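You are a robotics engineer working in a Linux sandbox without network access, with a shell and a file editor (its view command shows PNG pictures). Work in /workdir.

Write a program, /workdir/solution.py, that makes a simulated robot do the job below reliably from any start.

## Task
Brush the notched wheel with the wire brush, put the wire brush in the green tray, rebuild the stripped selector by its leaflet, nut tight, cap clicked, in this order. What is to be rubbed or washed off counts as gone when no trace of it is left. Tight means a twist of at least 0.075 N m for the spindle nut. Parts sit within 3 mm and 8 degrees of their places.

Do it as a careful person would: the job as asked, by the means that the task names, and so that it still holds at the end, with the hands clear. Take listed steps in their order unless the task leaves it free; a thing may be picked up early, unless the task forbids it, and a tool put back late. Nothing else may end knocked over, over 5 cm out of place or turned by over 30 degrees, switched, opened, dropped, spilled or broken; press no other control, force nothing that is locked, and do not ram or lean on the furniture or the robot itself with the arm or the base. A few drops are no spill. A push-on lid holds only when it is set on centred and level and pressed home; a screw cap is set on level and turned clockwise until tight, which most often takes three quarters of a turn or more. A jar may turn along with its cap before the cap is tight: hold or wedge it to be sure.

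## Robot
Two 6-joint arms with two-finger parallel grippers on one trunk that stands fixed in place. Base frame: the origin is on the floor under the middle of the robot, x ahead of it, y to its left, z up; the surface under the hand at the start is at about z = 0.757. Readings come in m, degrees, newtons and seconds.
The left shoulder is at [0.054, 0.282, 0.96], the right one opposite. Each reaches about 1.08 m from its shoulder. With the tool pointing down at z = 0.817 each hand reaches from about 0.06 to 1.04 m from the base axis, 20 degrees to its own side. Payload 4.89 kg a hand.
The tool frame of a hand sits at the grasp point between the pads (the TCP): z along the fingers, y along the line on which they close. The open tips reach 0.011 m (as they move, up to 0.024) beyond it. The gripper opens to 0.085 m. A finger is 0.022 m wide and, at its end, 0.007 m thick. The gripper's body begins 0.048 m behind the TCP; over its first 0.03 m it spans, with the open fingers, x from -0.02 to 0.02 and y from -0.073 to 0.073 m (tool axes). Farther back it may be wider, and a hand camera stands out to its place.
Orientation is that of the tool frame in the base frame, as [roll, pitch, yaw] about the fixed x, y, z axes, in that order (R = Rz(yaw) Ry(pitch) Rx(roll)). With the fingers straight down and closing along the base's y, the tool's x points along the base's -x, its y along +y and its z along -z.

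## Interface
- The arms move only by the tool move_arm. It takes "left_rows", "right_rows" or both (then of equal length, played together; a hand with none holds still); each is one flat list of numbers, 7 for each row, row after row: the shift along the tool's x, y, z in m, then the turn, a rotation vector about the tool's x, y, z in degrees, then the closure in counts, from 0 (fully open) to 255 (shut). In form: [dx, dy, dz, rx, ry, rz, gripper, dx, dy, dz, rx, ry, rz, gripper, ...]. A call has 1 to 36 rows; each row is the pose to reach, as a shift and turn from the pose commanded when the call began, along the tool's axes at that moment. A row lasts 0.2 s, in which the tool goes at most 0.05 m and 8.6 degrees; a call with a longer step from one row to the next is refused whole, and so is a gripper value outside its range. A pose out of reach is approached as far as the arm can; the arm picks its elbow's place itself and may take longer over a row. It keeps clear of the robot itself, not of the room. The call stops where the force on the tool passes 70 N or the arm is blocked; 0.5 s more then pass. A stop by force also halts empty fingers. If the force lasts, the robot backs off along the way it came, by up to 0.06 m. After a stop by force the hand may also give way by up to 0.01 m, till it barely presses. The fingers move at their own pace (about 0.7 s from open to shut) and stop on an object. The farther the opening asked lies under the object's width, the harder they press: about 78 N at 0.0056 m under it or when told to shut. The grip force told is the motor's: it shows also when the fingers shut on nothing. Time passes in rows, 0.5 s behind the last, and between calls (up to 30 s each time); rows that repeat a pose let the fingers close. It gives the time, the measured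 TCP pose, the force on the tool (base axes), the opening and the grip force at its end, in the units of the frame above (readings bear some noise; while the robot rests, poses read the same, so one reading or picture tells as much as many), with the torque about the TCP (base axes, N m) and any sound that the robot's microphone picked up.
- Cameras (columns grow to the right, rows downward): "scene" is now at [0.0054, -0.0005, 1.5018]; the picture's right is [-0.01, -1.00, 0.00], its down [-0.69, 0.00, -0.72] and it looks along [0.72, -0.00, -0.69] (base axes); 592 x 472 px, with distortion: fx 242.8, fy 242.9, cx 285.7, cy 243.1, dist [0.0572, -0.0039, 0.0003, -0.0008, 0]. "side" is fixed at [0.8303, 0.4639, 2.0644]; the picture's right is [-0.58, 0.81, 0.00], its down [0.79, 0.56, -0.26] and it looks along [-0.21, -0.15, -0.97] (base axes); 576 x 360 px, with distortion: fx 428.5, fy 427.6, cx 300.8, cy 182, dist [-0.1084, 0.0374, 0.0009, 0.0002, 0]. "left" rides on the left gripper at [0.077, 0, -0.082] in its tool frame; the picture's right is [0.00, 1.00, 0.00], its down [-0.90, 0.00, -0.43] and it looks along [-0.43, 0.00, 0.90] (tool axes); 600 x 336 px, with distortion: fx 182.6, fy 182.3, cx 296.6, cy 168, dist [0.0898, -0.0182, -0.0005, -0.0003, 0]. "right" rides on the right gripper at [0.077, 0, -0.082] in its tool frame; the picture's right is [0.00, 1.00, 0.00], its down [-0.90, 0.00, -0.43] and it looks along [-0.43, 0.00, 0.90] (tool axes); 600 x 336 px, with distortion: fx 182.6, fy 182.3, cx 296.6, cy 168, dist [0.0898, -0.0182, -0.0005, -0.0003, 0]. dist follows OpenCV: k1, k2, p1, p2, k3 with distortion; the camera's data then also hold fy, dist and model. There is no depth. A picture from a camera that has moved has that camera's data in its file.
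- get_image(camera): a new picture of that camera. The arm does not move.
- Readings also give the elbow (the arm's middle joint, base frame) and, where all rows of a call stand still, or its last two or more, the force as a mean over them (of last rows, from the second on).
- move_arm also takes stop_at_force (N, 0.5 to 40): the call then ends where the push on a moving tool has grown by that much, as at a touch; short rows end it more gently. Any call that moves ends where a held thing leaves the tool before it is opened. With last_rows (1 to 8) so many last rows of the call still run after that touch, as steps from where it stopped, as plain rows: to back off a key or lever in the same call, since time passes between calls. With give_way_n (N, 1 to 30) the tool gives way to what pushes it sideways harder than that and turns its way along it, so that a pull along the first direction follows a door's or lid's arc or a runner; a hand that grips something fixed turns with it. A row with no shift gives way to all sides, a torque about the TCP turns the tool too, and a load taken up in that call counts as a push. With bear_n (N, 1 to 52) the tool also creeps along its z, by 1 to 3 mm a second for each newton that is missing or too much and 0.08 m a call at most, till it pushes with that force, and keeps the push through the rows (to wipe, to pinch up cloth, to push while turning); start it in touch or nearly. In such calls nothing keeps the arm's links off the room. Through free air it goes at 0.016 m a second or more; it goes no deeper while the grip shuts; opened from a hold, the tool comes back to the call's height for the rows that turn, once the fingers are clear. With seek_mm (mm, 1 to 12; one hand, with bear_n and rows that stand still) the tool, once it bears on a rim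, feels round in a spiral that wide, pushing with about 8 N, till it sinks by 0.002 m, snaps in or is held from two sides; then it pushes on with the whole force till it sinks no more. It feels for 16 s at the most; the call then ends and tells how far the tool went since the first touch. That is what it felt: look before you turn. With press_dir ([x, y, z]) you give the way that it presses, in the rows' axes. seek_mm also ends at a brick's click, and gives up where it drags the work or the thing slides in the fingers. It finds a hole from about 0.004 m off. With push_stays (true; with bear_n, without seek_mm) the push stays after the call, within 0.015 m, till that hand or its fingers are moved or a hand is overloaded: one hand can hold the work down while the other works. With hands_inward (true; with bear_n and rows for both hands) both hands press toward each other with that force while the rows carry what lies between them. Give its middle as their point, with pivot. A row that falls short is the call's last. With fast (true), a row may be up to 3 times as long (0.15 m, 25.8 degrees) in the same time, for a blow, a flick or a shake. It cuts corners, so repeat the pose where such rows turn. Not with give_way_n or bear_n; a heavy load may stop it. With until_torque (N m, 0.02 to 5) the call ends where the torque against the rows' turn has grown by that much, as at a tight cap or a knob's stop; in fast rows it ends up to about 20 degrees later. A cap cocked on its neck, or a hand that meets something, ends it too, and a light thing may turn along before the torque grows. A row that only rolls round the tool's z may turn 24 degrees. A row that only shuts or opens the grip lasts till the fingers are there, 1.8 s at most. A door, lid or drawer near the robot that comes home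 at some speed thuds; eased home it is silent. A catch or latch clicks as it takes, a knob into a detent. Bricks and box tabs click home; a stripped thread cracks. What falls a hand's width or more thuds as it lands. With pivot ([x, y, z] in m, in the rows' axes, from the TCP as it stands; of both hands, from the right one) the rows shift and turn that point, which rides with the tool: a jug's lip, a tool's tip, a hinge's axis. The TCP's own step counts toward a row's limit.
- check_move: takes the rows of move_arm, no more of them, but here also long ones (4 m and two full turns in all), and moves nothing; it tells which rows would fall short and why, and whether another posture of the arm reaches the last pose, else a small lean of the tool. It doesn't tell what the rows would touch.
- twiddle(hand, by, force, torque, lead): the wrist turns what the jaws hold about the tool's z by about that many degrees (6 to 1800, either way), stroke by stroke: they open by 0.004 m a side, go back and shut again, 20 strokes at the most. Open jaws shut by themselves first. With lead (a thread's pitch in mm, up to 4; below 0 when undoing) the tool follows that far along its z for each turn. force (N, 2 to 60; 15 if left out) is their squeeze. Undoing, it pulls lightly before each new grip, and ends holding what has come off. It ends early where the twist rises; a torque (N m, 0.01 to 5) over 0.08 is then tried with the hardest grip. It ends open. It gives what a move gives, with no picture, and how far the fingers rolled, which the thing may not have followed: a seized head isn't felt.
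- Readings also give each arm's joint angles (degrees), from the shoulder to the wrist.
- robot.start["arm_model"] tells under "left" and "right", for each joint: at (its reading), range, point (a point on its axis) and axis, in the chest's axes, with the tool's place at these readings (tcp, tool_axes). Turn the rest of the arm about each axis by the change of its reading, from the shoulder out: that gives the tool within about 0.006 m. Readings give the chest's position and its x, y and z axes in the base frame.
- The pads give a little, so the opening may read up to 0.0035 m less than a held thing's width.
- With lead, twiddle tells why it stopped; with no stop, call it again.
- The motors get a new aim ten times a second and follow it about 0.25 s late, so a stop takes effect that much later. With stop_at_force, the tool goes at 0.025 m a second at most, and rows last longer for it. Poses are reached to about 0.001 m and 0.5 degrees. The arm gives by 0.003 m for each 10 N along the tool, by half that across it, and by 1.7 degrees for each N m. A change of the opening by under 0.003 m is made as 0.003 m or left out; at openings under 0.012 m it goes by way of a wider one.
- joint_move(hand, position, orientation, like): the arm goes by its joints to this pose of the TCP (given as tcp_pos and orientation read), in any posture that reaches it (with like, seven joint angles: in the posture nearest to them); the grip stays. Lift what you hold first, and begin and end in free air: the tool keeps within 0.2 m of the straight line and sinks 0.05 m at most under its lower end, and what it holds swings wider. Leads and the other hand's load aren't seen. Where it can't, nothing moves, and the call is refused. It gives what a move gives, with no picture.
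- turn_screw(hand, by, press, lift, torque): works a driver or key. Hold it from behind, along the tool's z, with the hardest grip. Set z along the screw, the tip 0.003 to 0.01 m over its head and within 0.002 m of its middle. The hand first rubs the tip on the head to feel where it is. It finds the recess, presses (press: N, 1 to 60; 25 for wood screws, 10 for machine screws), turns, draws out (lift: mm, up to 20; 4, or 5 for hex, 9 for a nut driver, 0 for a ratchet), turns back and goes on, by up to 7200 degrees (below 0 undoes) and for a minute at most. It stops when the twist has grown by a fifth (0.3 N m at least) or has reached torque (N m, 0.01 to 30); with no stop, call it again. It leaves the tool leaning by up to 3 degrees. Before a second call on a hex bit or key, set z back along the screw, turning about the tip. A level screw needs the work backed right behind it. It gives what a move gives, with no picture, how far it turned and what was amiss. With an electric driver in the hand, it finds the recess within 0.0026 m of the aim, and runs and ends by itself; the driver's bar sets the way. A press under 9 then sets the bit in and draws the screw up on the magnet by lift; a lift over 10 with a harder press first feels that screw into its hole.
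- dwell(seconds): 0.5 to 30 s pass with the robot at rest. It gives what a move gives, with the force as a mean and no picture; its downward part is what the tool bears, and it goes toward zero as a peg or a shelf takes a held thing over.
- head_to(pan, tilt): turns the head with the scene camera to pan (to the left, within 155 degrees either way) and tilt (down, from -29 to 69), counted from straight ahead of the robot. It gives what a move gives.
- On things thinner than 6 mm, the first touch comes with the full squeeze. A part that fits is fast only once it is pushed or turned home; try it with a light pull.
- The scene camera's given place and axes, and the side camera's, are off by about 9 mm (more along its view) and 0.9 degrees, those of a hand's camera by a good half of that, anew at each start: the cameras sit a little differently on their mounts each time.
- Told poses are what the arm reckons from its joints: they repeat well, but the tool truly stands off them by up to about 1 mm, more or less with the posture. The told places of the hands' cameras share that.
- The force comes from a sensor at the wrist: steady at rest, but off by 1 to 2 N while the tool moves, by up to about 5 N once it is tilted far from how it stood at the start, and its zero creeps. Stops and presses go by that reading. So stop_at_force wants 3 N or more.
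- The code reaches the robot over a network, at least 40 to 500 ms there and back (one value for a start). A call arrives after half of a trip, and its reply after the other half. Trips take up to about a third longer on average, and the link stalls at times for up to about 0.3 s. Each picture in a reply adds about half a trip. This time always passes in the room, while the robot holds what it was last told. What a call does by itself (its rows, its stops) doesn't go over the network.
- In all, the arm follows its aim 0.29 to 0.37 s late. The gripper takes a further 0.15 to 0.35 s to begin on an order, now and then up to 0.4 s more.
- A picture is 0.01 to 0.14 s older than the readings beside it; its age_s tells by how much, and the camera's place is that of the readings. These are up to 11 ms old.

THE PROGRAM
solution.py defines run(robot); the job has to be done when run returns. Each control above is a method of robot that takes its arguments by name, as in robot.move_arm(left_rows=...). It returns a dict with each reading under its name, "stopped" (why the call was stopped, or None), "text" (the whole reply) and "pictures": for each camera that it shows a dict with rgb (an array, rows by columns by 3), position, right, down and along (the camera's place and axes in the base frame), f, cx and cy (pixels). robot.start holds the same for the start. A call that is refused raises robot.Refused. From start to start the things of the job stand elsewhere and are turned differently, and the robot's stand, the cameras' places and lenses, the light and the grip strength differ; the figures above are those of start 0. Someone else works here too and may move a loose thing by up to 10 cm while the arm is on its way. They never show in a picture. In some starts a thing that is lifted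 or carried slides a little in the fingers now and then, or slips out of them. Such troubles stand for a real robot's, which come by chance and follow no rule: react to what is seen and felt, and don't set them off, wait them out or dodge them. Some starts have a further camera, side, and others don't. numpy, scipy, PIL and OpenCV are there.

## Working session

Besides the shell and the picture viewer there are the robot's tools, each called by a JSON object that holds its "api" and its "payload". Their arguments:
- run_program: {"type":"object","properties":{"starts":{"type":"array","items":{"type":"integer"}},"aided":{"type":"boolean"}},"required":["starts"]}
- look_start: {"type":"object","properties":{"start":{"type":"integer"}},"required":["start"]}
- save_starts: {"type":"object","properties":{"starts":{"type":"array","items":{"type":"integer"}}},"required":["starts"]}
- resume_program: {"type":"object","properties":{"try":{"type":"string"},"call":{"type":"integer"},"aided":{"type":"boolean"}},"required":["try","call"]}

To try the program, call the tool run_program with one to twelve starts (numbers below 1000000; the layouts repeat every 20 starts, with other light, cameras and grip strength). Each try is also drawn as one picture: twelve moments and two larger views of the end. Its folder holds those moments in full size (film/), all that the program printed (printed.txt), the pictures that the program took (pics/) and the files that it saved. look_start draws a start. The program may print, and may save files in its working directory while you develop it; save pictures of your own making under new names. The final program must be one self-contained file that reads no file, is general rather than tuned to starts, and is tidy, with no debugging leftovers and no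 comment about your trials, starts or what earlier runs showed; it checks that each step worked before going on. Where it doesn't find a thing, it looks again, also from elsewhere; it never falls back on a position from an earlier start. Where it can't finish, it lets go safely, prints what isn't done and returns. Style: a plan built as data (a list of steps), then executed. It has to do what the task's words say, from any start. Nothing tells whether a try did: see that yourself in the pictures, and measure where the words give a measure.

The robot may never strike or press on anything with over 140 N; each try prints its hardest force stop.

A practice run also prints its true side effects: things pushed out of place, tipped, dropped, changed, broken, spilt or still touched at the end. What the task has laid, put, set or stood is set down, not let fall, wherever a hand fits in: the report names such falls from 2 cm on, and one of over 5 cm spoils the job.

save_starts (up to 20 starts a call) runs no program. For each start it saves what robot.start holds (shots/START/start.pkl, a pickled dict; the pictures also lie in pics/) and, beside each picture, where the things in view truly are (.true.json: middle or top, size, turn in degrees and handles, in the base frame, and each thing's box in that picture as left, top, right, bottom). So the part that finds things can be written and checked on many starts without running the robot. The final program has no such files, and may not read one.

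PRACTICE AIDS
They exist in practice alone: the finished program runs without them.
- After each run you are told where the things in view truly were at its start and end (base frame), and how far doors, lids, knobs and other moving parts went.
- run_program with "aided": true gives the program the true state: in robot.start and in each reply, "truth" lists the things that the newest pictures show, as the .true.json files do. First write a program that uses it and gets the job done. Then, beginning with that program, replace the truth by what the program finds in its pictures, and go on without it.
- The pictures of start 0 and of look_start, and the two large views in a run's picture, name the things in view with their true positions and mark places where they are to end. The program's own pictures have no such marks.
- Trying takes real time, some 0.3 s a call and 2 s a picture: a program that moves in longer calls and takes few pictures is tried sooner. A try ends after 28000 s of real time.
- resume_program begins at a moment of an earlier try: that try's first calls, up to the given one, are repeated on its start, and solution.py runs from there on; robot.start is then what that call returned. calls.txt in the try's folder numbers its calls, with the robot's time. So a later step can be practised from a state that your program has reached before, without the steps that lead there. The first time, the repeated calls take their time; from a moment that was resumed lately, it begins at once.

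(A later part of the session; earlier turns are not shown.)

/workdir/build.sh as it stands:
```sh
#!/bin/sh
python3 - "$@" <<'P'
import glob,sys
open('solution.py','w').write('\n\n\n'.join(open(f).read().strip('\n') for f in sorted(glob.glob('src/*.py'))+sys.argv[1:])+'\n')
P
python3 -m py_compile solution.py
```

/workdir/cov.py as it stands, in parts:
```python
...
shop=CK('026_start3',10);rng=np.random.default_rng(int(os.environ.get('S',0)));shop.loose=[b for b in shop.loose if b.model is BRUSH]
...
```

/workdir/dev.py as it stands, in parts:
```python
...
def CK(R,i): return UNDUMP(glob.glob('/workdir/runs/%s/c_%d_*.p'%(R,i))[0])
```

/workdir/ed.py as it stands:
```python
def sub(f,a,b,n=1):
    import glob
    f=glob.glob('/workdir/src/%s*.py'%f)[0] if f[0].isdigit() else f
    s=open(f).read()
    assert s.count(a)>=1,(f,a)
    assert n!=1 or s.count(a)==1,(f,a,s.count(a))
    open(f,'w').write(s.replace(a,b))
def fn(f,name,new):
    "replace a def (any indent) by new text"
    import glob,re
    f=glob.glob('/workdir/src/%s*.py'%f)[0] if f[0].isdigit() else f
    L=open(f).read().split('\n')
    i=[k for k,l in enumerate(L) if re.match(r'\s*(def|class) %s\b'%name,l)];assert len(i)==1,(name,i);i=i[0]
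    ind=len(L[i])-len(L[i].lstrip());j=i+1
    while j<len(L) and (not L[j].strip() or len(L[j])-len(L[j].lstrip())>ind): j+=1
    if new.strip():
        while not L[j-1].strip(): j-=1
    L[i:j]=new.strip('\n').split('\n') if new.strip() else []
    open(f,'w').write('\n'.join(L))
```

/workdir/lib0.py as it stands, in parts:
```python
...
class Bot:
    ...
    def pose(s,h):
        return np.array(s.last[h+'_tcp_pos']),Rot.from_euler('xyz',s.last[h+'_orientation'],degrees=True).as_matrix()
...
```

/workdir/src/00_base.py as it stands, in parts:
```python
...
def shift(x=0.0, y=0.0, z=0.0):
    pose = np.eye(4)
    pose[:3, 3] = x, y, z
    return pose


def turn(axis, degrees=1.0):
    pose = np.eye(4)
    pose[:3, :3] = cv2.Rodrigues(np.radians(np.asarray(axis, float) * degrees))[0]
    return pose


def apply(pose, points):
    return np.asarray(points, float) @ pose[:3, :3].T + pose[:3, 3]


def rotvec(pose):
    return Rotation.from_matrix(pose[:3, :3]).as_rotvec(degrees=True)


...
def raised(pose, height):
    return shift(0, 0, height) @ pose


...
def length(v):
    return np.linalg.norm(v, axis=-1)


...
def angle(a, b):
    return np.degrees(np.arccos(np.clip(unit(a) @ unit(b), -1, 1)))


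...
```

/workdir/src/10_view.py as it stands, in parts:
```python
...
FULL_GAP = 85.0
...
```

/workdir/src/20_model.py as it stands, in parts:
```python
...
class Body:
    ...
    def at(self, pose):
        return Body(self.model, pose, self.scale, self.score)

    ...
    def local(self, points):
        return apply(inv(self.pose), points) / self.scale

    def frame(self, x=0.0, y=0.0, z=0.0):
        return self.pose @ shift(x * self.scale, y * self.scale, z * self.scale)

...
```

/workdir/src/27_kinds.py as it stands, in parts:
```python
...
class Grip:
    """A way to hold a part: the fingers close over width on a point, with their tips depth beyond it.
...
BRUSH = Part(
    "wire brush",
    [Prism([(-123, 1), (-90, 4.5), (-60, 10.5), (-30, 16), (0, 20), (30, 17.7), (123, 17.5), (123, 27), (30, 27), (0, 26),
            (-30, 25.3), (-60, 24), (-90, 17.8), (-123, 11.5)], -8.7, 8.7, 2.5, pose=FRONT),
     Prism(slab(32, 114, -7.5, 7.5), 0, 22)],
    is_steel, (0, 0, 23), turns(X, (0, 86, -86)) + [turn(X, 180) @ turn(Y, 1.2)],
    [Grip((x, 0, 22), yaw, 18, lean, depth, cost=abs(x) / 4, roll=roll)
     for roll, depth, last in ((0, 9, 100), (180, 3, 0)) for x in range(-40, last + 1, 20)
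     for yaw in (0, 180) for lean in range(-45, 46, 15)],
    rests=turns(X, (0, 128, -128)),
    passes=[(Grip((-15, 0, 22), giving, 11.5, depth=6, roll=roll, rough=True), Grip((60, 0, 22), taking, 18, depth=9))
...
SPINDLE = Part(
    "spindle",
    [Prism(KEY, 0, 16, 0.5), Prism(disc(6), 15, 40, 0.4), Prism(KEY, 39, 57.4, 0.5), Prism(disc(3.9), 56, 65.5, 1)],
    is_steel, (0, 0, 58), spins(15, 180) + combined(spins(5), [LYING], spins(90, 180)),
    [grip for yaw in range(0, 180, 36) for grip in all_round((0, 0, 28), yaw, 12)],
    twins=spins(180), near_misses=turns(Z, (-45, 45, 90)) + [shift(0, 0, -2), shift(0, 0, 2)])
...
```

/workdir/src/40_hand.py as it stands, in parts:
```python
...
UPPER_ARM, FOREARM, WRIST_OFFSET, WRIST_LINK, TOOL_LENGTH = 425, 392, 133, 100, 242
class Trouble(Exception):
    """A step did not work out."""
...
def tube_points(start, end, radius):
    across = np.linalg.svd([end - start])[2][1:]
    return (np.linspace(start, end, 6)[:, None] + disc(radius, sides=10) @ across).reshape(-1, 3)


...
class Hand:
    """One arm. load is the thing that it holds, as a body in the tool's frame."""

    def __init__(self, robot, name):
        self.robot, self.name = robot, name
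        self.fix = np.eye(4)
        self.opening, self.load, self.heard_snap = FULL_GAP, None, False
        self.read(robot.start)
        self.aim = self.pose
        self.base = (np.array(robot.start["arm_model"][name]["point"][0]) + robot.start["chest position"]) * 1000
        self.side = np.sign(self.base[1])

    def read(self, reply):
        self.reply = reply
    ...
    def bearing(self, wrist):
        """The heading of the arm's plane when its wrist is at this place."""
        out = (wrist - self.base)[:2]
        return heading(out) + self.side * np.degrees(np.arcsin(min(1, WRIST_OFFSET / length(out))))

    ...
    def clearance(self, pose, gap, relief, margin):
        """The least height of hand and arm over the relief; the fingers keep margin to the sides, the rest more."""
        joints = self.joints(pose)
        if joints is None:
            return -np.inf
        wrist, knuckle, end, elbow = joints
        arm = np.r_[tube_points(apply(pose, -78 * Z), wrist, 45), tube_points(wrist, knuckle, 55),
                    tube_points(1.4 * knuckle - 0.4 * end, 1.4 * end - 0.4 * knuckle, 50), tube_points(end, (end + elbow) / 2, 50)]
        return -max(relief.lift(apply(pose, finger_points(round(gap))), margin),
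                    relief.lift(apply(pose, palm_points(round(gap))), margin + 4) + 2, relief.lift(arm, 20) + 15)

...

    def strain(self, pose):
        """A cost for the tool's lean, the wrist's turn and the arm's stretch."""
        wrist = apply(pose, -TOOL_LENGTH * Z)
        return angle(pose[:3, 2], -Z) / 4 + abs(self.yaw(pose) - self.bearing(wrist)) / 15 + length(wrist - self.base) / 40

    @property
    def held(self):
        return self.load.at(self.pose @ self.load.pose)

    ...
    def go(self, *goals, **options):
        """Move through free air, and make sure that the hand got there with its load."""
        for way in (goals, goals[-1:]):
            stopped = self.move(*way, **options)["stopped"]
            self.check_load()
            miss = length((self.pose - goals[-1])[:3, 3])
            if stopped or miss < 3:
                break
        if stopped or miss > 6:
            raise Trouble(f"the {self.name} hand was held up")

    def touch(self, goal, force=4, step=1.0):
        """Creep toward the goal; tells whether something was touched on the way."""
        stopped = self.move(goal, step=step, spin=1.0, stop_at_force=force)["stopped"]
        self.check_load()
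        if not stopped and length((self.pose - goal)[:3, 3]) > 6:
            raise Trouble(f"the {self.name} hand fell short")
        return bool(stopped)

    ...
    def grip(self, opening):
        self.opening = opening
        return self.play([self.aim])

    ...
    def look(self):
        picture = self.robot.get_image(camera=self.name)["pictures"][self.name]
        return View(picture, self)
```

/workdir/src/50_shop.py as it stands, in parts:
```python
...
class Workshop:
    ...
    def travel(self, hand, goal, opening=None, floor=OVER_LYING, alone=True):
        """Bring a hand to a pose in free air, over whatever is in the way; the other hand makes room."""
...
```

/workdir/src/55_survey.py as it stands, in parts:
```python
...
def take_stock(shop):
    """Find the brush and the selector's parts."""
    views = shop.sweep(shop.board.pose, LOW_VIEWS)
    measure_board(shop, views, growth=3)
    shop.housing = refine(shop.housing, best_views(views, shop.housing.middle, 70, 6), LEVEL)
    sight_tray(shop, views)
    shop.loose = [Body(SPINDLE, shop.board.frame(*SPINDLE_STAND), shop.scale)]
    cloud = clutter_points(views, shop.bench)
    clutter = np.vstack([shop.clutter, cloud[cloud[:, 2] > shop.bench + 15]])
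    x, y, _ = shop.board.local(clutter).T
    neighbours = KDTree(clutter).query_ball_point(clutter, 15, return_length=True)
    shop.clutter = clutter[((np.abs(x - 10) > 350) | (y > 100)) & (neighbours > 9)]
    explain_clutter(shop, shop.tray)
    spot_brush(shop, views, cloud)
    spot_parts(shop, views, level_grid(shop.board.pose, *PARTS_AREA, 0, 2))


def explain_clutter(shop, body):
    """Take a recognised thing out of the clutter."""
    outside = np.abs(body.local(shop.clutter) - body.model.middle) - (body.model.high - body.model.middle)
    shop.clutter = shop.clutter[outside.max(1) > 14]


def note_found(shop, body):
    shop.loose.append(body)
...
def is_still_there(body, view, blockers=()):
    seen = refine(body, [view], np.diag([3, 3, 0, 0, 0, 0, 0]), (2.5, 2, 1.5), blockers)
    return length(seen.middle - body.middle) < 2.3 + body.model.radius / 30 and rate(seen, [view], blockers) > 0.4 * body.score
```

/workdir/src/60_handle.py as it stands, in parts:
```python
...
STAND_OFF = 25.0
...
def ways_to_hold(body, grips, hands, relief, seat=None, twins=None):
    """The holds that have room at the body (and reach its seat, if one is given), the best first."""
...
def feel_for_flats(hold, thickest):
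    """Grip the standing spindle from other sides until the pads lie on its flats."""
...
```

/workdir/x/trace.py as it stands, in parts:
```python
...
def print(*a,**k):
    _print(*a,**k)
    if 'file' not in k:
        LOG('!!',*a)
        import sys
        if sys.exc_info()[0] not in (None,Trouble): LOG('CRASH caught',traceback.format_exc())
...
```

```bash
cd /workdir && cat > /tmp/e.py <<'E'
from ed import *
sub('27',"""    [Grip((x, 0, 22), yaw, 18, lean, depth, cost=abs(x) / 4, roll=roll)
     for roll, depth, last in ((0, 9, 100), (180, 3, 0)) for x in range(-40, last + 1, 20)
     for yaw in (0, 180) for lean in range(-45, 46, 15)],
""","""    [Grip((x, 0, 22), yaw, width, lean, depth, cost=cost + abs(x) / 4, roll=roll)
     for roll, width, depth, last, cost in ((0, 18, 9, 100, 0), (180, 18, 3, 0, 0), (15, 18.8, 9, 60, 25), (-15, 18.8, 9, 60, 25))
     for x in range(-40, last + 1, 20) for yaw in (0, 180) for lean in range(-45, 46, 15)],
""")
fn('55','explain_clutter','''
def explain_clutter(shop, body):
    """Take a recognised thing out of the clutter, with the stray points just over it."""
    for over in (0, 25):
        outside = np.abs(body.local(shop.clutter - over * Z) - body.model.middle) - (body.model.high - body.model.middle)
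        shop.clutter = shop.clutter[outside.max(1) > 14]
''')
sub('40',"""        arm = np.r_[tube_points(apply(pose, -78 * Z), wrist, 45), tube_points(wrist, knuckle, 55),
                    tube_points(1.4 * knuckle - 0.4 * end, 1.4 * end - 0.4 * knuckle, 50), tube_points(end, (end + elbow) / 2, 50)]
""","""        arm = np.r_[tube_points(apply(pose, -78 * Z), wrist, 45), tube_points(wrist, knuckle, 55),
                    tube_points(1.4 * knuckle - 0.4 * end, 1.4 * end - 0.4 * knuckle, 72),
                    tube_points(end, (end + elbow) / 2, 60)]
""")
sub('40','''    """One arm. load is the thing that it holds, as a body in the tool's frame."""
''','''    """One arm.

    load: the thing that it holds, as a body in the tool's frame; balks: the tool poses at which it had trouble.
    """
''')
sub('40',"self.opening, self.load, self.heard_snap = FULL_GAP, None, False","self.opening, self.load, self.balks, self.heard_snap = FULL_GAP, None, [], False")
fn('40','strain','''
    def strain(self, pose):
        """A cost for the tool's lean, the wrist's turn, the arm's stretch and any trouble at a like pose."""
        wrist = apply(pose, -TOOL_LENGTH * Z)
        lean, twist = angle(pose[:3, 2], -Z), abs(self.yaw(pose) - self.bearing(wrist))
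        troubles = sum(length((pose - balk)[:3, 3]) < 30 and length(rotvec(inv(balk) @ pose)) < 25 for balk in self.balks)
        return lean / 4 + twist / 15 + length(wrist - self.base) / 40 + 20 * troubles
''')
sub('40',"""        if stopped or miss > 6:
""","""        if stopped or miss > 6:
            self.balks.append(goals[-1])
""")
sub('40',"""        if not stopped and length((self.pose - goal)[:3, 3]) > 6:
""","""        if not stopped and length((self.pose - goal)[:3, 3]) > 6:
            self.balks.append(goal)
""")
fn('60','pick','''
def close_on(hold):
    """Creep up to a body and grip it; tells whether the fingers got there and have it between them."""
    hand, width = hold.hand, hold.grip.width * hold.body.scale
    hand.touch(hold.tool, force=6, step=4)
    if length((hand.pose - hold.tool)[:3, 3]) > 2:
        return False
    hand.grip(0)
    if hold.body.model is SPINDLE and not hold.grip.rough:
        feel_for_flats(hold, width + 0.7)
    return hand.gap > 3 and (hold.grip.rough or abs(hand.gap - width) < 2)


def pick(shop, body, hold):
    hand, tool, name = hold.hand, hold.tool, body.model.name
    shop.travel(hand, tool @ shift(0, 0, -STAND_OFF), hold.opening)
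    if not is_still_there(body, hand.look()):
        raise Trouble(f"the {name} has been moved")
    if not close_on(hold):
        hand.balks.append(tool)
        hand.grip(hold.opening)
        hand.go(hand.aim @ shift(0, 0, -STAND_OFF), step=8)
        raise Trouble(f"the fingers missed the {name}")
    held = inv(tool) @ hold.body.pose
    held[:3, 3] += (inv(hand.pose) @ tool)[:3, 3] * [1, 0, 1]
    hand.load, hand.heard_snap = hold.body.at(held), False
    shop.loose.remove(body)
    hand.go(raised(hand.aim, STAND_OFF), step=5)
''')
open('x/trace.py','a').write('\nHand.balks=[]\n')
E
PYTHONPATH=. python3 /tmp/e.py; cat cov.py; grep -l "leant" runs/*/log.txt
```

```text
# offline coverage of regrasp planning
exec(open('dev.py').read())
shop=CK('026_start3',10);rng=np.random.default_rng(int(os.environ.get('S',0)));shop.loose=[b for b in shop.loose if b.model is BRUSH]
c=shop.board.local(shop.clutter);shop.clutter=shop.clutter[((np.abs(c[:,0]-10)>350)|(c[:,1]>100))&(KDTree(shop.clutter).query_ball_point(shop.clutter,15,return_length=True)>9)]
G={s.details['part']:(s.details['grips'],shop.hands,shop.housing.pose@scaled(s.details['seat'],shop.scale)) for s in PLAN if 'part' in s.details};G[BRUSH]=(BRUSH_GRIPS,[shop.right],None)
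out=[]
def locate(shop,part): return next(b for b in shop.loose if b.model is part)
def pick(shop,body,hold):
    hold.hand.load=hold.body.at(inv(hold.tool)@hold.body.pose);hold.hand.gap=hold.grip.width;hold.hand.reply={'stopped':None};shop.loose.remove(body);out.append('%s w%g c%.0f t%.0f'%(hold.hand.name[0],hold.grip.width,hold.cost,angle(hold.tool[:3,2],-Z)))
def set_down(shop,hand,pose):
    t=hand.holding(pose);out.append('>t%.0f d%.0f;'%(angle(t[:3,2],-Z),max(0,-hand.clearance(t,hand.gap,shop.relief(),0))));b=hand.load.at(pose);hand.load=None
    if b.model is LEVER and abs(pose[2,2])<.1: b=shop.ground().rested(b.at(pose@turn(Z,5.5*np.sign(-pose[2,0]))))
    if b.model is BRUSH and -.9<pose[2,2]<-.3: b=shop.ground().rested(b.at(pose@turn(X,-38*np.sign(pose[2,1]))))
    shop.loose.append(b)
def pass_over(shop,giver,grip,pose):
    t=shop.other(giver);b=giver.load.at(pose);t.load=b.at(inv(grip.tool(b))@pose);t.gap=grip.width;t.reply={'stopped':None};giver.load=None;out.append('PASS');return t
A=ALONG_LEVER[0]
O={'lever':[turn(X,-18)@A,turn(Y,90)@turn(Z,5.5)@A,turn(Y,-90)@turn(Z,-5.5)@A,turn(X,12)@turn(Y,180)@A],'arm':[np.eye(4),turn(Y,90)@turn(Z,6),turn(X,-8)@turn(Y,180)],'spindle':[LYING,LYING@turn(Z,60)],'shoe':[FRONT,LYING],'nut':[FRONT],'cap':[FRONT,turn(X,180)],'spring':[FRONT],'adjuster':[np.eye(4),LYING],'wheel':[turn(X,180)],'brush':turns(X,(90,-90,180))}
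for n in sys.argv[1:]:
  p=PARTS[n]
  for i,o in enumerate(O[n]):
    for where in os.environ.get('WH','free edge').split():
        b=Body(p,shop.board.frame(rng.uniform(-250,250),-100 if p is not BRUSH else -230)@turn(Z,rng.uniform(0,360) if p is not BRUSH else 10)@o@shift(*-p.middle),shop.scale)
        if where=='edge': b=b.at(shift(*shop.board.pose[:3,1]*(-145.5-shop.board.local(b.feelers)[:,1].max())*shop.scale)@b.pose)
        b=b.at(raised(b.pose,shop.ground().lift(b.world(p.skin))));shop.loose=[b];out.clear();t0=time.time();shop.left.load=shop.right.load=None
        try: make_ready(shop,p,*G[p]);out.append('OK')
        except Trouble as e: out.append('!!'+str(e))
        print(n,i,where,*out,'%.0fs'%(time.time()-t0),flush=True)
runs/012_start0/log.txt
runs/035_start43/log.txt
```

```bash
cd /workdir && (S=1 python3 cov.py lever arm spindle > /tmp/c1 2>&1 & S=1 python3 cov.py shoe nut cap spring adjuster wheel brush > /tmp/c2 2>&1; wait); cat /tmp/c1 /tmp/c2 | cut -c1-170
```

```text
Traceback (most recent call last):
  File "/workdir/cov.py", line 26, in <module>
    try: make_ready(shop,p,*G[p]);out.append('OK')
         ~~~~~~~~~~^^^^^^^^^^^^^^
  File "/workdir/src/60_handle.py", line 213, in make_ready
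    holds = ways_to_hold(body, grips, hands, shop.relief(without=body), seat)
  File "/workdir/src/60_handle.py", line 39, in ways_to_hold
    holds.append(Hold(cost + sum(map(hand.strain, [tool] + later[:1])), hand, twin, tool, grip, opening))
                             ~~~^^^^^^^^^^^^^^^^^^^^^^^^^^^^^^^^^^^^^^
  File "/workdir/src/40_hand.py", line 141, in strain
    troubles = sum(length((pose - balk)[:3, 3]) < 30 and length(rotvec(inv(balk) @ pose)) < 25 for balk in self.balks)
                                                                                                           ^^^^^^^^^^
AttributeError: 'Hand' object has no attribute 'balks'
Traceback (most recent call last):
  File "/workdir/cov.py", line 26, in <module>
    try: make_ready(shop,p,*G[p]);out.append('OK')
         ~~~~~~~~~~^^^^^^^^^^^^^^
  File "/workdir/src/60_handle.py", line 216, in make_ready
    rearrange(shop, body, grips, hands, seat)
    ~~~~~~~~~^^^^^^^^^^^^^^^^^^^^^^^^^^^^^^^^
  File "/workdir/src/60_handle.py", line 185, in rearrange
    holds = ways_to_hold(body, part.carries, free_hands, relief)
  File "/workdir/src/60_handle.py", line 39, in ways_to_hold
    holds.append(Hold(cost + sum(map(hand.strain, [tool] + later[:1])), hand, twin, tool, grip, opening))
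                             ~~~^^^^^^^^^^^^^^^^^^^^^^^^^^^^^^^^^^^^^^
  File "/workdir/src/40_hand.py", line 141, in strain
    troubles = sum(length((pose - balk)[:3, 3]) < 30 and length(rotvec(inv(balk) @ pose)) < 25 for balk in self.balks)
                                                                                                           ^^^^^^^^^^
AttributeError: 'Hand' object has no attribute 'balks'
```

```bash
cd /workdir && echo "Hand.balks=[]" >> dev.py; (S=1 python3 cov.py lever arm spindle > /tmp/c1 2>&1 & S=1 python3 cov.py shoe nut cap spring adjuster wheel brush > /tmp/c2 2>&1; wait); cat /tmp/c1 /tmp/c2 | cut -c1-170
```

```text
lever 0 free OK 0s
lever 0 edge l w9 c30 t2 >t2 d0; OK 1s
lever 1 free l w37.5 c54 t60 >t31 d3; OK 1s
lever 1 edge l w9.30185 c29 t0 >t0 d0; l w37.5 c60 t60 >t31 d3; OK 3s
lever 2 free l w11.7061 c31 t0 >t0 d0; r w37.5 c62 t60 >t31 d3; OK 2s
lever 2 edge l w8.9919 c30 t0 >t0 d0; r w37.5 c52 t30 >t61 d2; OK 2s
lever 3 free l w15.0338 c38 t0 >t0 d0; l w37.5 c63 t60 >t30 d5; l w37.5 c52 t50 >t41 d5; OK 3s
lever 3 edge l w15.1671 c32 t0 >t0 d0; l w37.5 c63 t60 >t30 d5; r w37.5 c52 t50 >t41 d5; OK 4s
arm 0 free OK 0s
arm 0 edge l w65.2 c27 t0 >t0 d0; OK 1s
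arm 1 free l w65.2 c53 t30 >t60 d6; OK 1s
arm 1 edge l w65.2 c58 t60 >t30 d6; OK 1s
arm 2 free l w65.2 c43 t40 >t50 d0; l w65.2 c45 t50 >t40 d4; OK 2s
arm 2 edge l w65.2 c40 t40 >t50 d0; r w65.2 c42 t50 >t40 d4; OK 1s
spindle 0 free l w12 c35 t40 >t50 d0; OK 1s
spindle 0 edge l w12 c33 t40 >t50 d0; OK 1s
spindle 1 free l w12 c40 t40 >t50 d0; OK 1s
spindle 1 edge l w12 c64 t40 >t50 d0; OK 1s
shoe 0 free l w18 c37 t50 >t40 d9; OK 2s
shoe 0 edge l w19.8316 c41 t0 >t0 d0; l w18 c41 t60 >t30 d7; OK 2s
shoe 1 free l w12 c30 t30 >t60 d0; OK 2s
shoe 1 edge l w12 c51 t60 >t30 d7; OK 1s
nut 0 free l w15.5786 c35 t0 >t0 d0; r w14.9 c50 t60 >t30 d7; OK 4s
nut 0 edge l w15.9099 c47 t0 >t0 d0; r w14.9 c50 t60 >t30 d7; OK 3s
cap 0 free l w13.9 c37 t60 >t30 d7; OK 2s
cap 0 edge l w15.2621 c36 t0 >t0 d0; r w13.9 c39 t60 >t30 d7; OK 6s
cap 1 free l w13.9 c46 t60 >t30 d5; r w13.9 c40 t60 >t30 d7; OK 7s
cap 1 edge l w13.9 c52 t50 >t40 d7; r w13.9 c40 t60 >t30 d7; OK 3s
spring 0 free l w12.8 c38 t60 >t30 d6; OK 4s
spring 0 edge r w12.8 c62 t50 >t40 d8; OK 2s
adjuster 0 free OK 0s
adjuster 0 edge l w12.7 c37 t0 >t0 d0; OK 0s
adjuster 1 free l w12.7 c29 t30 >t60 d6; OK 1s
adjuster 1 edge l w12.2549 c34 t0 >t0 d0; r w12.7 c31 t30 >t60 d6; OK 3s
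wheel 0 free l w77 c24 t30 PASS >t30 d0; OK 0s
wheel 0 edge l w76.8015 c92 t0 >t0 d0; r w77 c21 t30 PASS >t30 d0; OK 2s
brush 0 free l w11.5 c18 t0 PASS >t0 d0; OK 0s
brush 0 edge l w11.5 c18 t0 PASS >t0 d0; OK 0s
brush 1 free l w11.5 c19 t0 PASS >t0 d0; OK 0s
brush 1 edge l w11.5 c18 t0 PASS >t0 d0; OK 0s
brush 2 free l w18 c17 t0 >t52 d6; l w11.5 c23 t0 PASS >t0 d0; OK 1s
brush 2 edge l w18 c24 t0 >t52 d6; l w11.5 c23 t0 PASS >t0 d0; OK 1s
```

```bash
cd /workdir && cat > /tmp/t.py <<'E'
exec(open('/workdir/dev.py').read())
shop=CK('035_start40',2)
b0=[b for b in shop.loose if b.model is BRUSH][0]
explain_clutter(shop,b0)
relief=shop.relief(without=b0)
for dx,dy,yaw in((0,0,0),(30,-40,0),(60,-60,0),(60,-60,90),(60,-60,-90),(30,-60,45)):
    b=b0.at(shift(dx,dy)@b0.pose@turn(Z,yaw))
    holds=ways_to_hold(b,BRUSH.carries,shop.hands,relief);print([(h.hand.name,h.grip.point[0],round(h.cost),round(angle(h.tool[:3,2],-Z))) for h in holds[:5]])
E
python3 /tmp/t.py; ./build.sh x/dbg.py x/trace.py; ls runs/035_start40/c_*; echo '{"cap":300,"from":"035_*","last":5}' > cfg.json; ./st 035_start56 16 | cut -c1-200
```

```text
[('left', -20, 46, 45), ('left', 20, 51, 30), ('left', -40, 51, 45), ('right', -20, 61, 15), ('right', 20, 62, 15)]
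[('right', 0, 57, 15), ('right', 0, 58, 15), ('right', 0, 58, 21), ('right', 0, 59, 21), ('right', 0, 61, 34)]
[('right', 0, 59, 21), ('right', 0, 59, 21), ('right', 0, 62, 34), ('right', 0, 63, 34), ('right', -20, 64, 21)]
[('right', 0, 29, 30), ('right', 20, 31, 15), ('right', 0, 32, 45), ('right', 20, 34, 30), ('right', -20, 35, 30)]
[('right', 0, 29, 30), ('right', -20, 31, 15), ('right', 0, 32, 45), ('right', -20, 34, 30), ('right', 20, 35, 30)]
[('right', 0, 33, 30), ('right', 20, 35, 15), ('left', 20, 36, 30), ('right', 0, 38, 30), ('right', 20, 38, 30)]
runs/035_start40/c_1_56_93.8.p
runs/035_start40/c_2_203_364.9.p
runs/035_start40/c_3_354_614.1.p
963 STEP 16 plug in the front cable adjuster
972 confirm adjuster L1.70 [263.6 -97.3 4.9] y0 t0
981 pick right w 12.7 ah 6.5 open 20 cost 48 tilt 0
987 gap 12.5 of 12.4
993 hold [-0.61 0. 0. ] [-0. 0. 0.]
995 touch [74.7 9.7 70.1] y-0 gap 12.0 F [0.4 1. -0.3] Tz -0.13
996 touch [74.6 9.4 70.1] y-0 gap 12.0 F [1.1 0.4 -0.9] Tz -0.19
998 hold [-0.61 0. 0. ] [-0. 0. 0.]
1000 touch [73.4 10. 69.9] y-0 gap 12.0 F [0.3 0.8 0. ] Tz -0.12
1001 touch [73.5 10. 70. ] y-0 gap 12.0 F [0. 1.2 -0.7] Tz -0.13
1003 hold [-0.21 0. 0. ] [-0. 0. 0.]
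1005 touch [74.1 9.2 70.1] y0 gap 12.0 F [0.4 0.7 -0.1] Tz -0.1
1006 touch [73.8 9.6 70.3] y0 gap 12.0 F [0. 1. -0.4] Tz -0.13
1008 hold [-0.24 0. 0. ] [-0. 0. 0.]
1010 touch [73.2 9.4 69.5] y-0 gap 12.0 F [0.3 1.2 0.2] Tz -0.12
1011 touch [72.9 9.6 69.6] y-0 gap 10.9 F [1.2 1.5 -0.1] Tz -0.14
1013 hold [-0.26 0. 0. ] [-0. 0. 0.]
1015 touch [73.4 9.5 70.6] y-0 gap 10.9 F [0. 0.7 -0.2] Tz -0.09
1016 touch [73.5 9.5 70.7] y-0 gap 10.9 F [-0.1 0.8 -0.1] Tz -0.09
1017 !! plug in the front cable adjuster: the cable adjuster does not go home
1020 touch [111.8 -235.9 -4.5] y-60 gap 10.9 F [0.7 0.1 1.2] Tz 0.02
1032 confirm adjuster L1.46 [107.8 -233.8 -3.4] y-60 t0
1043 pick right w 12.7 ah 6.5 open 20 cost 43 tilt 0
1049 gap 12.5 of 12.4
1055 hold [-0.82]
1057 touch [62.5 9.7 70.1] y-0 gap 12.5 F [0.3 0.3 0.5] Tz -0.1
1058 touch [62.6 9.7 69.8] y-0 gap 12.5 F [-0.3 1.1 1.3] Tz -0.08
1070 SEAT adjuster L1.44 [0.8 0.2 -1.1] [-9. 1. -3.] [-1.2 -0.8]
1071 STEP 17 see that the wheel still stands straight
```

{"api": "resume_program", "payload": {"try": "035_start40", "call": 56, "aided": true}}

```text
start 40: the program ran to its end; ended at 697 s after 301 calls; force stops 0; side effects: none; picture: runs/036_start40/film.png
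truly, at the start (base frame, m): wire brush middle [0.933, -0.044, 0.772], turned 99.0 degrees; notched wheel middle [0.73, 0.054, 0.783], turned 92.0 degrees; green tray top [0.682, -0.328, 0.761], turned -81.0 degrees; shift arm middle [0.591, 0.217, 0.776], turned 29.0 degrees; selector spindle middle [0.74, -0.026, 0.799], turned -88.0 degrees; lever spring middle [0.659, 0.444, 0.773], turned 132.0 degrees; detent lever middle [0.75, 0.412, 0.772], turned -177.0 degrees; brass shoe middle [0.598, 0.114, 0.771], turned 14.0 degrees; cable adjuster middle [0.63, -0.026, 0.772], turned 2.0 degrees; cable adjuster middle [0.632, -0.09, 0.772], turned 2.0 degrees; spindle nut middle [0.658, 0.345, 0.771], turned 174.0 degrees; black pivot cap middle [0.731, 0.367, 0.771], turned 23.0 degrees; selector housing middle [0.723, 0.183, 0.811], turned -88.0 degrees; selector parts board middle [0.677, 0.171, 0.771], turned -88.0 degrees; green tray middle [0.682, -0.328, 0.764], turned -81.0 degrees; selector wheel middle [0.936, 0.402, 0.803], turned to 0.0 degrees (shut -36.0, open 36.0)
truly, at the end (base frame, m): wire brush middle [0.684, -0.327, 0.776], turned 99.0 degrees; notched wheel middle [0.494, 0.005, 0.766], turned -29.0 degrees; green tray top [0.682, -0.328, 0.761], turned -81.0 degrees; shift arm middle [0.591, 0.217, 0.776], turned 29.0 degrees; selector spindle middle [0.74, -0.026, 0.799], turned -88.0 degrees; detent lever middle [0.75, 0.412, 0.772], turned -177.0 degrees; brass shoe middle [0.598, 0.114, 0.771], turned 14.0 degrees; cable adjuster middle [0.63, -0.026, 0.772], turned 2.0 degrees; cable adjuster middle [0.632, -0.09, 0.772], turned 2.0 degrees; green tray middle [0.682, -0.328, 0.764], turned -81.0 degrees; piston middle [0.615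, -0.541, 0.787], turned -58.0 degrees; rubber clog middle [0.982, -0.433, 0.791], turned -93.0 degrees; stator plate middle [0.603, -0.627, 0.767], turned -78.0 degrees; rubber clog middle [1.094, -0.417, 0.79], turned -92.0 degrees; parts wash pan middle [0.763, -0.756, 0.795], turned -88.0 degrees
truly, parts that move: selector wheel turns from -36 (shut) to 36 (open) degrees: 0 at the start, 0 to 0 on the way, 0 at the end; roller lever turns from 0 (shut) to 18 (open) degrees: 0 at the start, 0 to 0 on the way, 0 at the end; lever roller turns from 0 (shut) to 360 (open) degrees: 0.1 at the start, 0.1 to 0.1 on the way, 0.1 at the end
```

```bash
cd /workdir && ./st 036_start40 2 | head -22 | cut -c1-160; echo '{"cap":300,"from":"037_*"}' > cfg.json
```

```text
211 STEP 2 brush the notched wheel
222 confirm wheel L1.78 [130.2 3.9 16.5] y-180 t0
233 confirm brush L1.24 [235.2 203.3 4.5] y-174 t0
233 plan_move to brush L1.24 [170.1 -234.4 4.5] y0 t0 tool tilt 30
233 pick left w 18 ah 0.0 open 26 cost 43 tilt 30
239 gap 17.9 of 18.0
243 touch [170.3 -234.2 -6.9] y0 gap 17.9 F [0.4 0.3 1. ] Tz -0.02
254 confirm brush L1.62 [169.4 -233.1 4.5] y0 t0
254 pick right w 18 ah 0.0 open 26 cost 19 tilt 0
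260 gap 17.9 of 18.0
274 confirm wheel L1.74 [130.4 3.8 16.5] y-180 t0
274 pick left w 22 ah 0.0 open 30 cost 30 tilt 0
280 gap 22.0 of 22.0
285 dirty [-35.6, -17.8, 0, 17.8, 35.6]
286 hold [0.1 0. 0. ] [-0. -0. -0.]
290 touch [133.1 -134.3 71.2] y-90 gap 17.9 F [1.1 -0.5 1.4] Tz 0.07
296 touch [131.7 -134.7 69.8] y-90 gap 17.9 F [1.2 -0.5 1.5] Tz 0.1
302 touch [131.3 -134.3 69.5] y-90 gap 17.9 F [0.6 -0.3 1.6] Tz 0.04
308 touch [131.5 -134.4 69.7] y-90 gap 17.9 F [1.1 -0.6 1.5] Tz 0.09
314 touch [130.9 -134.4 69.3] y-90 gap 17.9 F [1.1 -0.3 1.5] Tz 0.09
320 dirty []
322 STEP 3 set the notched wheel down
```

{"api": "run_program", "payload": {"starts": [60,63,62,65,66,67], "aided": true}}

```text
start 60: the program ran to its end; ended at 1484 s after 877 calls; force stops 0; side effects: none; picture: runs/037_start60/film.png
truly, at the start (base frame, m): wire brush middle [0.933, -0.044, 0.772], turned 99.0 degrees; notched wheel middle [0.73, 0.054, 0.783], turned 92.0 degrees; green tray top [0.682, -0.328, 0.761], turned -81.0 degrees; shift arm middle [0.591, 0.217, 0.776], turned 29.0 degrees; selector spindle middle [0.74, -0.026, 0.799], turned -88.0 degrees; lever spring middle [0.659, 0.444, 0.773], turned 132.0 degrees; detent lever middle [0.751, 0.412, 0.772], turned -177.0 degrees; brass shoe middle [0.598, 0.114, 0.771], turned 14.0 degrees; cable adjuster middle [0.63, -0.026, 0.772], turned 2.0 degrees; cable adjuster middle [0.632, -0.09, 0.772], turned 2.0 degrees; spindle nut middle [0.658, 0.345, 0.771], turned 174.0 degrees; black pivot cap middle [0.731, 0.367, 0.771], turned 23.0 degrees; green tray middle [0.682, -0.328, 0.764], turned -81.0 degrees; selector housing middle [0.723, 0.183, 0.811], turned -88.0 degrees; selector parts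 board middle [0.677, 0.171, 0.771], turned -88.0 degrees
truly, at the end (base frame, m): wire brush middle [0.683, -0.33, 0.776], turned 99.0 degrees; notched wheel middle [0.722, 0.182, 0.841], turned -88.0 degrees; green tray top [0.682, -0.328, 0.761], turned -81.0 degrees; shift arm middle [0.701, 0.182, 0.801], turned -88.0 degrees; selector spindle middle [0.722, 0.183, 0.824], turned -90.0 degrees; lever spring middle [0.747, 0.228, 0.835], turned 175.0 degrees; detent lever middle [0.735, 0.227, 0.841], turned -86.0 degrees; brass shoe middle [0.674, 0.181, 0.805], turned 90.0 degrees; cable adjuster middle [0.755, 0.122, 0.836], turned 2.0 degrees; cable adjuster middle [0.733, 0.121, 0.836], turned 1.0 degrees; spindle nut middle [0.722, 0.183, 0.854], turned 161.0 degrees; black pivot cap middle [0.746, 0.228, 0.856], turned 23.0 degrees; piston middle [0.615, -0.541, 0.787], turned -58.0 degrees; stator plate middle [0.603, -0.627, 0.767], turned -78.0 degrees
truly, parts that move: roller lever turns from 0 (shut) to 18 (open) degrees: 0 at the start, 0 to 0 on the way, 0 at the end; selector wheel turns from -36 (shut) to 36 (open) degrees: 0 at the start, 0 to 0 on the way, 0 at the end; lever roller turns from 0 (shut) to 360 (open) degrees: 0.1 at the start, 0.1 to 0.1 on the way, 0.1 at the end

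start 63: the program ran to its end; ended at 1897 s after 1073 calls; force stops 0; side effects: none; picture: runs/037_start63/film.png
truly, at the start (base frame, m): wire brush middle [0.929, -0.037, 0.771], turned 17.0 degrees; notched wheel middle [0.735, 0.131, 0.782], turned 90.0 degrees; green tray top [0.693, -0.242, 0.761], turned -77.0 degrees; shift arm middle [0.585, 0.364, 0.77], turned -174.0 degrees; selector spindle middle [0.742, 0.055, 0.797], turned -90.0 degrees; lever spring middle [0.797, 0.45, 0.764], turned -85.0 degrees; detent lever middle [0.579, 0.24, 0.765], turned -161.0 degrees; brass shoe middle [0.63, 0.26, 0.771], turned 89.0 degrees; cable adjuster middle [0.638, 0.06, 0.771], turned 0.0 degrees; cable adjuster middle [0.637, -0.001, 0.771], turned 0.0 degrees; spindle nut middle [0.671, 0.335, 0.77], turned 129.0 degrees; black pivot cap middle [0.691, 0.421, 0.771], turned -155.0 degrees; green tray middle [0.693, -0.242, 0.764], turned -77.0 degrees; selector housing middle [0.734, 0.254, 0.809], turned -90.0 degrees; selector parts board middle [0.69, 0.245, 0.771], turned -90.0 degrees; piston middle [0.599, -0.465, 0.787], turned -60.0 degrees
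truly, at the end (base frame, m): wire brush middle [0.692, -0.24, 0.775], turned -76.0 degrees; notched wheel middle [0.732, 0.254, 0.836], turned -91.0 degrees; green tray top [0.693, -0.242, 0.761], turned -77.0 degrees; shift arm middle [0.712, 0.255, 0.799], turned -92.0 degrees; selector spindle middle [0.732, 0.254, 0.821], turned -91.0 degrees; lever spring middle [0.757, 0.296, 0.831], turned -20.0 degrees; detent lever middle [0.746, 0.295, 0.837], turned -89.0 degrees; brass shoe middle [0.687, 0.256, 0.803], turned 90.0 degrees; cable adjuster middle [0.741, 0.195, 0.832], turned -2.0 degrees; cable adjuster middle [0.762, 0.193, 0.832], turned -1.0 degrees; spindle nut middle [0.732, 0.254, 0.849], turned 78.0 degrees; black pivot cap middle [0.757, 0.296, 0.851], turned -175.0 degrees; piston middle [0.599, -0.465, 0.787], turned -60.0 degrees; stator plate middle [0.584, -0.55, 0.767], turned -80.0 degrees; grease tin lid middle [0.518, -0.795, 0.805], turned -90.0 degrees
truly, parts that move: roller lever turns from 0 (shut) to 18 (open) degrees: 0 at the start, 0 to 0.1 on the way, 0.1 at the end; selector wheel turns from -36 (shut) to 36 (open) degrees: 0 at the start, 0 to 0 on the way, 0 at the end; degreaser spray trigger turns from 0 (shut) to 20 (open) degrees: -0 at the start, -0 to -0 on the way, -0 at the end; lever roller turns from 0 (shut) to 360 (open) degrees: 0 at the start, -0.1 to 0.2 on the way, -0.1 at the end

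start 62: the program ran to its end; ended at 1586 s after 894 calls; force stops 0; side effects: none; picture: runs/037_start62/film.png
truly, at the start (base frame, m): wire brush middle [0.889, -0.198, 0.771], turned 148.0 degrees; notched wheel middle [0.672, 0.014, 0.782], turned 84.0 degrees; green tray top [0.608, -0.346, 0.761], turned -79.0 degrees; shift arm middle [0.574, 0.184, 0.775], turned -50.0 degrees; selector spindle middle [0.67, -0.064, 0.797], turned -96.0 degrees; lever spring middle [0.519, 0.012, 0.763], turned -20.0 degrees; detent lever middle [0.754, 0.313, 0.771], turned 158.0 degrees; brass shoe middle [0.561, 0.441, 0.762], turned 166.0 degrees; cable adjuster middle [0.565, -0.048, 0.771], turned -6.0 degrees; cable adjuster middle [0.558, -0.11, 0.771], turned -6.0 degrees; spindle nut middle [0.658, 0.292, 0.77], turned 146.0 degrees; black pivot cap middle [0.643, 0.373, 0.77], turned 65.0 degrees; green tray middle [0.608, -0.346, 0.763], turned -79.0 degrees; selector housing middle [0.684, 0.139, 0.809], turned -96.0 degrees; selector parts board middle [0.639, 0.134, 0.77], turned -96.0 degrees
truly, at the end (base frame, m): wire brush middle [0.609, -0.346, 0.775], turned 102.0 degrees; notched wheel middle [0.683, 0.138, 0.837], turned -98.0 degrees; green tray top [0.608, -0.346, 0.761], turned -79.0 degrees; shift arm middle [0.662, 0.141, 0.799], turned -97.0 degrees; selector spindle middle [0.683, 0.138, 0.821], turned -97.0 degrees; lever spring middle [0.713, 0.178, 0.832], turned 47.0 degrees; detent lever middle [0.702, 0.179, 0.837], turned -97.0 degrees; brass shoe middle [0.637, 0.144, 0.803], turned 82.0 degrees; cable adjuster middle [0.706, 0.075, 0.833], turned -9.0 degrees; cable adjuster middle [0.685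, 0.077, 0.833], turned -8.0 degrees; spindle nut middle [0.683, 0.138, 0.85], turned 57.0 degrees; black pivot cap middle [0.713, 0.178, 0.852], turned 55.0 degrees; piston middle [0.47, -0.562, 0.786], turned -66.0 degrees; stator plate middle [0.445, -0.644, 0.767], turned -86.0 degrees; green tray middle [0.608, -0.346, 0.763], turned -79.0 degrees
truly, parts that move: degreaser spray trigger turns from 0 (shut) to 20 (open) degrees: -0 at the start, -0 to -0 on the way, -0 at the end; roller lever turns from 0 (shut) to 18 (open) degrees: 0.1 at the start, 0.1 to 0.1 on the way, 0.1 at the end; selector wheel turns from -36 (shut) to 36 (open) degrees: 0 at the start, 0 to 0 on the way, 0 at the end; lever roller turns from 0 (shut) to 360 (open) degrees: 0.2 at the start, 0.2 to 0.2 on the way, 0.2 at the end

start 65: the program ran to its end; ended at 1646 s after 957 calls; force stops 0; side effects: none; picture: runs/037_start65/film.png
truly, at the start (base frame, m): wire brush middle [0.866, -0.459, 0.778], turned 141.0 degrees; notched wheel middle [0.732, -0.194, 0.789], turned 78.0 degrees; green tray top [0.608, -0.547, 0.768], turned -99.0 degrees; shift arm middle [0.64, -0.132, 0.782], turned 73.0 degrees; selector spindle middle [0.723, -0.268, 0.803], turned -102.0 degrees; lever spring middle [0.848, 0.213, 0.771], turned 177.0 degrees; detent lever middle [0.75, 0.232, 0.77], turned 111.0 degrees; brass shoe middle [0.808, 0.092, 0.778], turned -76.0 degrees; cable adjuster middle [0.624, -0.242, 0.778], turned -12.0 degrees; cable adjuster middle [0.612, -0.301, 0.778], turned -12.0 degrees; spindle nut middle [0.758, 0.083, 0.777], turned 136.0 degrees; black pivot cap middle [0.784, 0.134, 0.778], turned -44.0 degrees; green tray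 middle [0.608, -0.547, 0.771], turned -99.0 degrees; selector housing middle [0.756, -0.075, 0.815], turned -102.0 degrees; selector parts board middle [0.712, -0.076, 0.778], turned -102.0 degrees; piston middle [0.475, -0.751, 0.795], turned -72.0 degrees
truly, at the end (base frame, m): wire brush middle [0.61, -0.547, 0.782], turned 81.0 degrees; notched wheel middle [0.755, -0.075, 0.842], turned -103.0 degrees; green tray top [0.608, -0.547, 0.768], turned -99.0 degrees; shift arm middle [0.736, -0.071, 0.805], turned -100.0 degrees; selector spindle middle [0.756, -0.074, 0.826], turned -103.0 degrees; lever spring middle [0.787, -0.039, 0.836], turned 156.0 degrees; detent lever middle [0.777, -0.038, 0.842], turned -100.0 degrees; brass shoe middle [0.712, -0.066, 0.809], turned -97.0 degrees; cable adjuster middle [0.771, -0.137, 0.837], turned -14.0 degrees; cable adjuster middle [0.751, -0.132, 0.837], turned -15.0 degrees; spindle nut middle [0.755, -0.074, 0.854], turned -146.0 degrees; black pivot cap middle [0.788, -0.039, 0.856], turned -42.0 degrees; green tray middle [0.608, -0.547, 0.771], turned -99.0 degrees; piston middle [0.475, -0.751, 0.795], turned -72.0 degrees
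truly, parts that move: roller lever turns from 0 (shut) to 18 (open) degrees: 0 at the start, 0 to 0 on the way, 0 at the end; selector wheel turns from -36 (shut) to 36 (open) degrees: 0 at the start, 0 to 0 on the way, 0 at the end; degreaser spray trigger turns from 0 (shut) to 20 (open) degrees: -0 at the start, -0 to -0 on the way, -0 at the end; lever roller turns from 0 (shut) to 360 (open) degrees: 0 at the start, 0 to 0 on the way, 0 at the end

start 66: the program ran to its end; ended at 1588 s after 859 calls; force stops 0; side effects: none; picture: runs/037_start66/film.png
truly, at the start (base frame, m): wire brush middle [0.887, -0.159, 0.775], turned 88.0 degrees; notched wheel middle [0.65, -0.074, 0.778], turned 93.0 degrees; green tray top [0.617, -0.386, 0.765], turned -88.0 degrees; shift arm middle [0.599, 0.117, 0.779], turned 108.0 degrees; selector spindle middle [0.708, -0.073, 0.801], turned -94.0 degrees; lever spring middle [0.741, 0.006, 0.776], turned 180.0 degrees; detent lever middle [0.77, 0.332, 0.775], turned 141.0 degrees; brass shoe middle [0.672, 0.226, 0.774], turned -152.0 degrees; cable adjuster middle [0.604, -0.062, 0.775], turned -4.0 degrees; cable adjuster middle [0.6, -0.124, 0.775], turned -4.0 degrees; spindle nut middle [0.668, 0.278, 0.774], turned -48.0 degrees; black pivot cap middle [0.701, 0.314, 0.774], turned -57.0 degrees; selector housing middle [0.712, 0.127, 0.812], turned -94.0 degrees; selector parts board middle [0.668, 0.12, 0.774], turned -94.0 degrees; green tray middle [0.617, -0.386, 0.768], turned -88.0 degrees; selector wheel middle [0.949, 0.323, 0.809], turned to 0.0 degrees (shut -36.0, open 36.0)
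truly, at the end (base frame, m): wire brush middle [0.618, -0.386, 0.779], turned -88.0 degrees; notched wheel middle [0.711, 0.126, 0.84], turned -94.0 degrees; green tray top [0.617, -0.386, 0.765], turned -88.0 degrees; shift arm middle [0.691, 0.129, 0.802], turned -95.0 degrees; selector spindle middle [0.711, 0.127, 0.825], turned -95.0 degrees; lever spring middle [0.739, 0.167, 0.835], turned -48.0 degrees; detent lever middle [0.727, 0.168, 0.841], turned -92.0 degrees; brass shoe middle [0.665, 0.131, 0.807], turned -96.0 degrees; cable adjuster middle [0.737, 0.066, 0.836], turned -5.0 degrees; cable adjuster middle [0.716, 0.067, 0.836], turned -5.0 degrees; spindle nut middle [0.711, 0.127, 0.853], turned 64.0 degrees; black pivot cap middle [0.739, 0.167, 0.855], turned -57.0 degrees; piston middle [0.533, -0.583, 0.791], turned -64.0 degrees; stator plate middle [0.513, -0.666, 0.771], turned -84.0 degrees; green tray middle [0.617, -0.386, 0.768], turned -88.0 degrees
truly, parts that move: selector wheel turns from -36 (shut) to 36 (open) degrees: 0 at the start, 0 to 0 on the way, 0 at the end; roller lever turns from 0 (shut) to 18 (open) degrees: 0.1 at the start, 0.1 to 0.1 on the way, 0.1 at the end; degreaser spray trigger turns from 0 (shut) to 20 (open) degrees: -0 at the start, -0 to -0 on the way, -0 at the end; lever roller turns from 0 (shut) to 360 (open) degrees: 0.2 at the start, 0.2 to 0.2 on the way, 0.2 at the end

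start 67: the program ran to its end; ended at 1554 s after 911 calls; force stops 0; side effects: none; picture: runs/037_start67/film.png
truly, at the start (base frame, m): wire brush middle [0.911, -0.253, 0.764], turned 69.0 degrees; notched wheel middle [0.766, -0.146, 0.775], turned -82.0 degrees; green tray top [0.654, -0.495, 0.754], turned -98.0 degrees; shift arm middle [0.715, -0.296, 0.768], turned 168.0 degrees; selector spindle middle [0.748, -0.206, 0.79], turned -97.0 degrees; lever spring middle [0.681, -0.175, 0.765], turned -111.0 degrees; detent lever middle [0.66, 0.053, 0.764], turned 77.0 degrees; brass shoe middle [0.675, 0.244, 0.763], turned 89.0 degrees; cable adjuster middle [0.645, -0.189, 0.764], turned -7.0 degrees; cable adjuster middle [0.637, -0.251, 0.764], turned -7.0 degrees; spindle nut middle [0.694, 0.152, 0.763], turned 143.0 degrees; black pivot cap middle [0.673, 0.191, 0.763], turned -96.0 degrees; selector parts board middle [0.718, -0.01, 0.763], turned -97.0 degrees; selector housing middle [0.763, -0.006, 0.802], turned -97.0 degrees; green tray middle [0.654, -0.495, 0.757], turned -98.0 degrees
truly, at the end (base frame, m): wire brush middle [0.654, -0.492, 0.768], turned -97.0 degrees; notched wheel middle [0.761, -0.007, 0.83], turned -98.0 degrees; green tray top [0.654, -0.495, 0.754], turned -98.0 degrees; shift arm middle [0.741, -0.004, 0.792], turned -97.0 degrees; selector spindle middle [0.762, -0.006, 0.814], turned -100.0 degrees; lever spring middle [0.792, 0.032, 0.824], turned 91.0 degrees; detent lever middle [0.78, 0.033, 0.83], turned -95.0 degrees; brass shoe middle [0.716, -0.001, 0.796], turned 80.0 degrees; cable adjuster middle [0.784, -0.069, 0.825], turned -9.0 degrees; cable adjuster middle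 [0.763, -0.068, 0.825], turned -8.0 degrees; spindle nut middle [0.762, -0.006, 0.842], turned -122.0 degrees; black pivot cap middle [0.792, 0.032, 0.844], turned -101.0 degrees; piston middle [0.548, -0.705, 0.782], turned -67.0 degrees; green tray middle [0.654, -0.495, 0.757], turned -98.0 degrees
truly, parts that move: roller lever turns from 0 (shut) to 18 (open) degrees: 0.1 at the start, 0.1 to 0.1 on the way, 0.1 at the end; selector wheel turns from -36 (shut) to 36 (open) degrees: 0 at the start, 0 to 0 on the way, 0 at the end; degreaser spray trigger turns from 0 (shut) to 20 (open) degrees: -0 at the start, -0 to -0 on the way, -0 at the end; lever roller turns from 0 (shut) to 360 (open) degrees: 0.2 at the start, 0.2 to 0.2 on the way, 0.2 at the end
put on the spring: the lever spring slipped from the fingers
```

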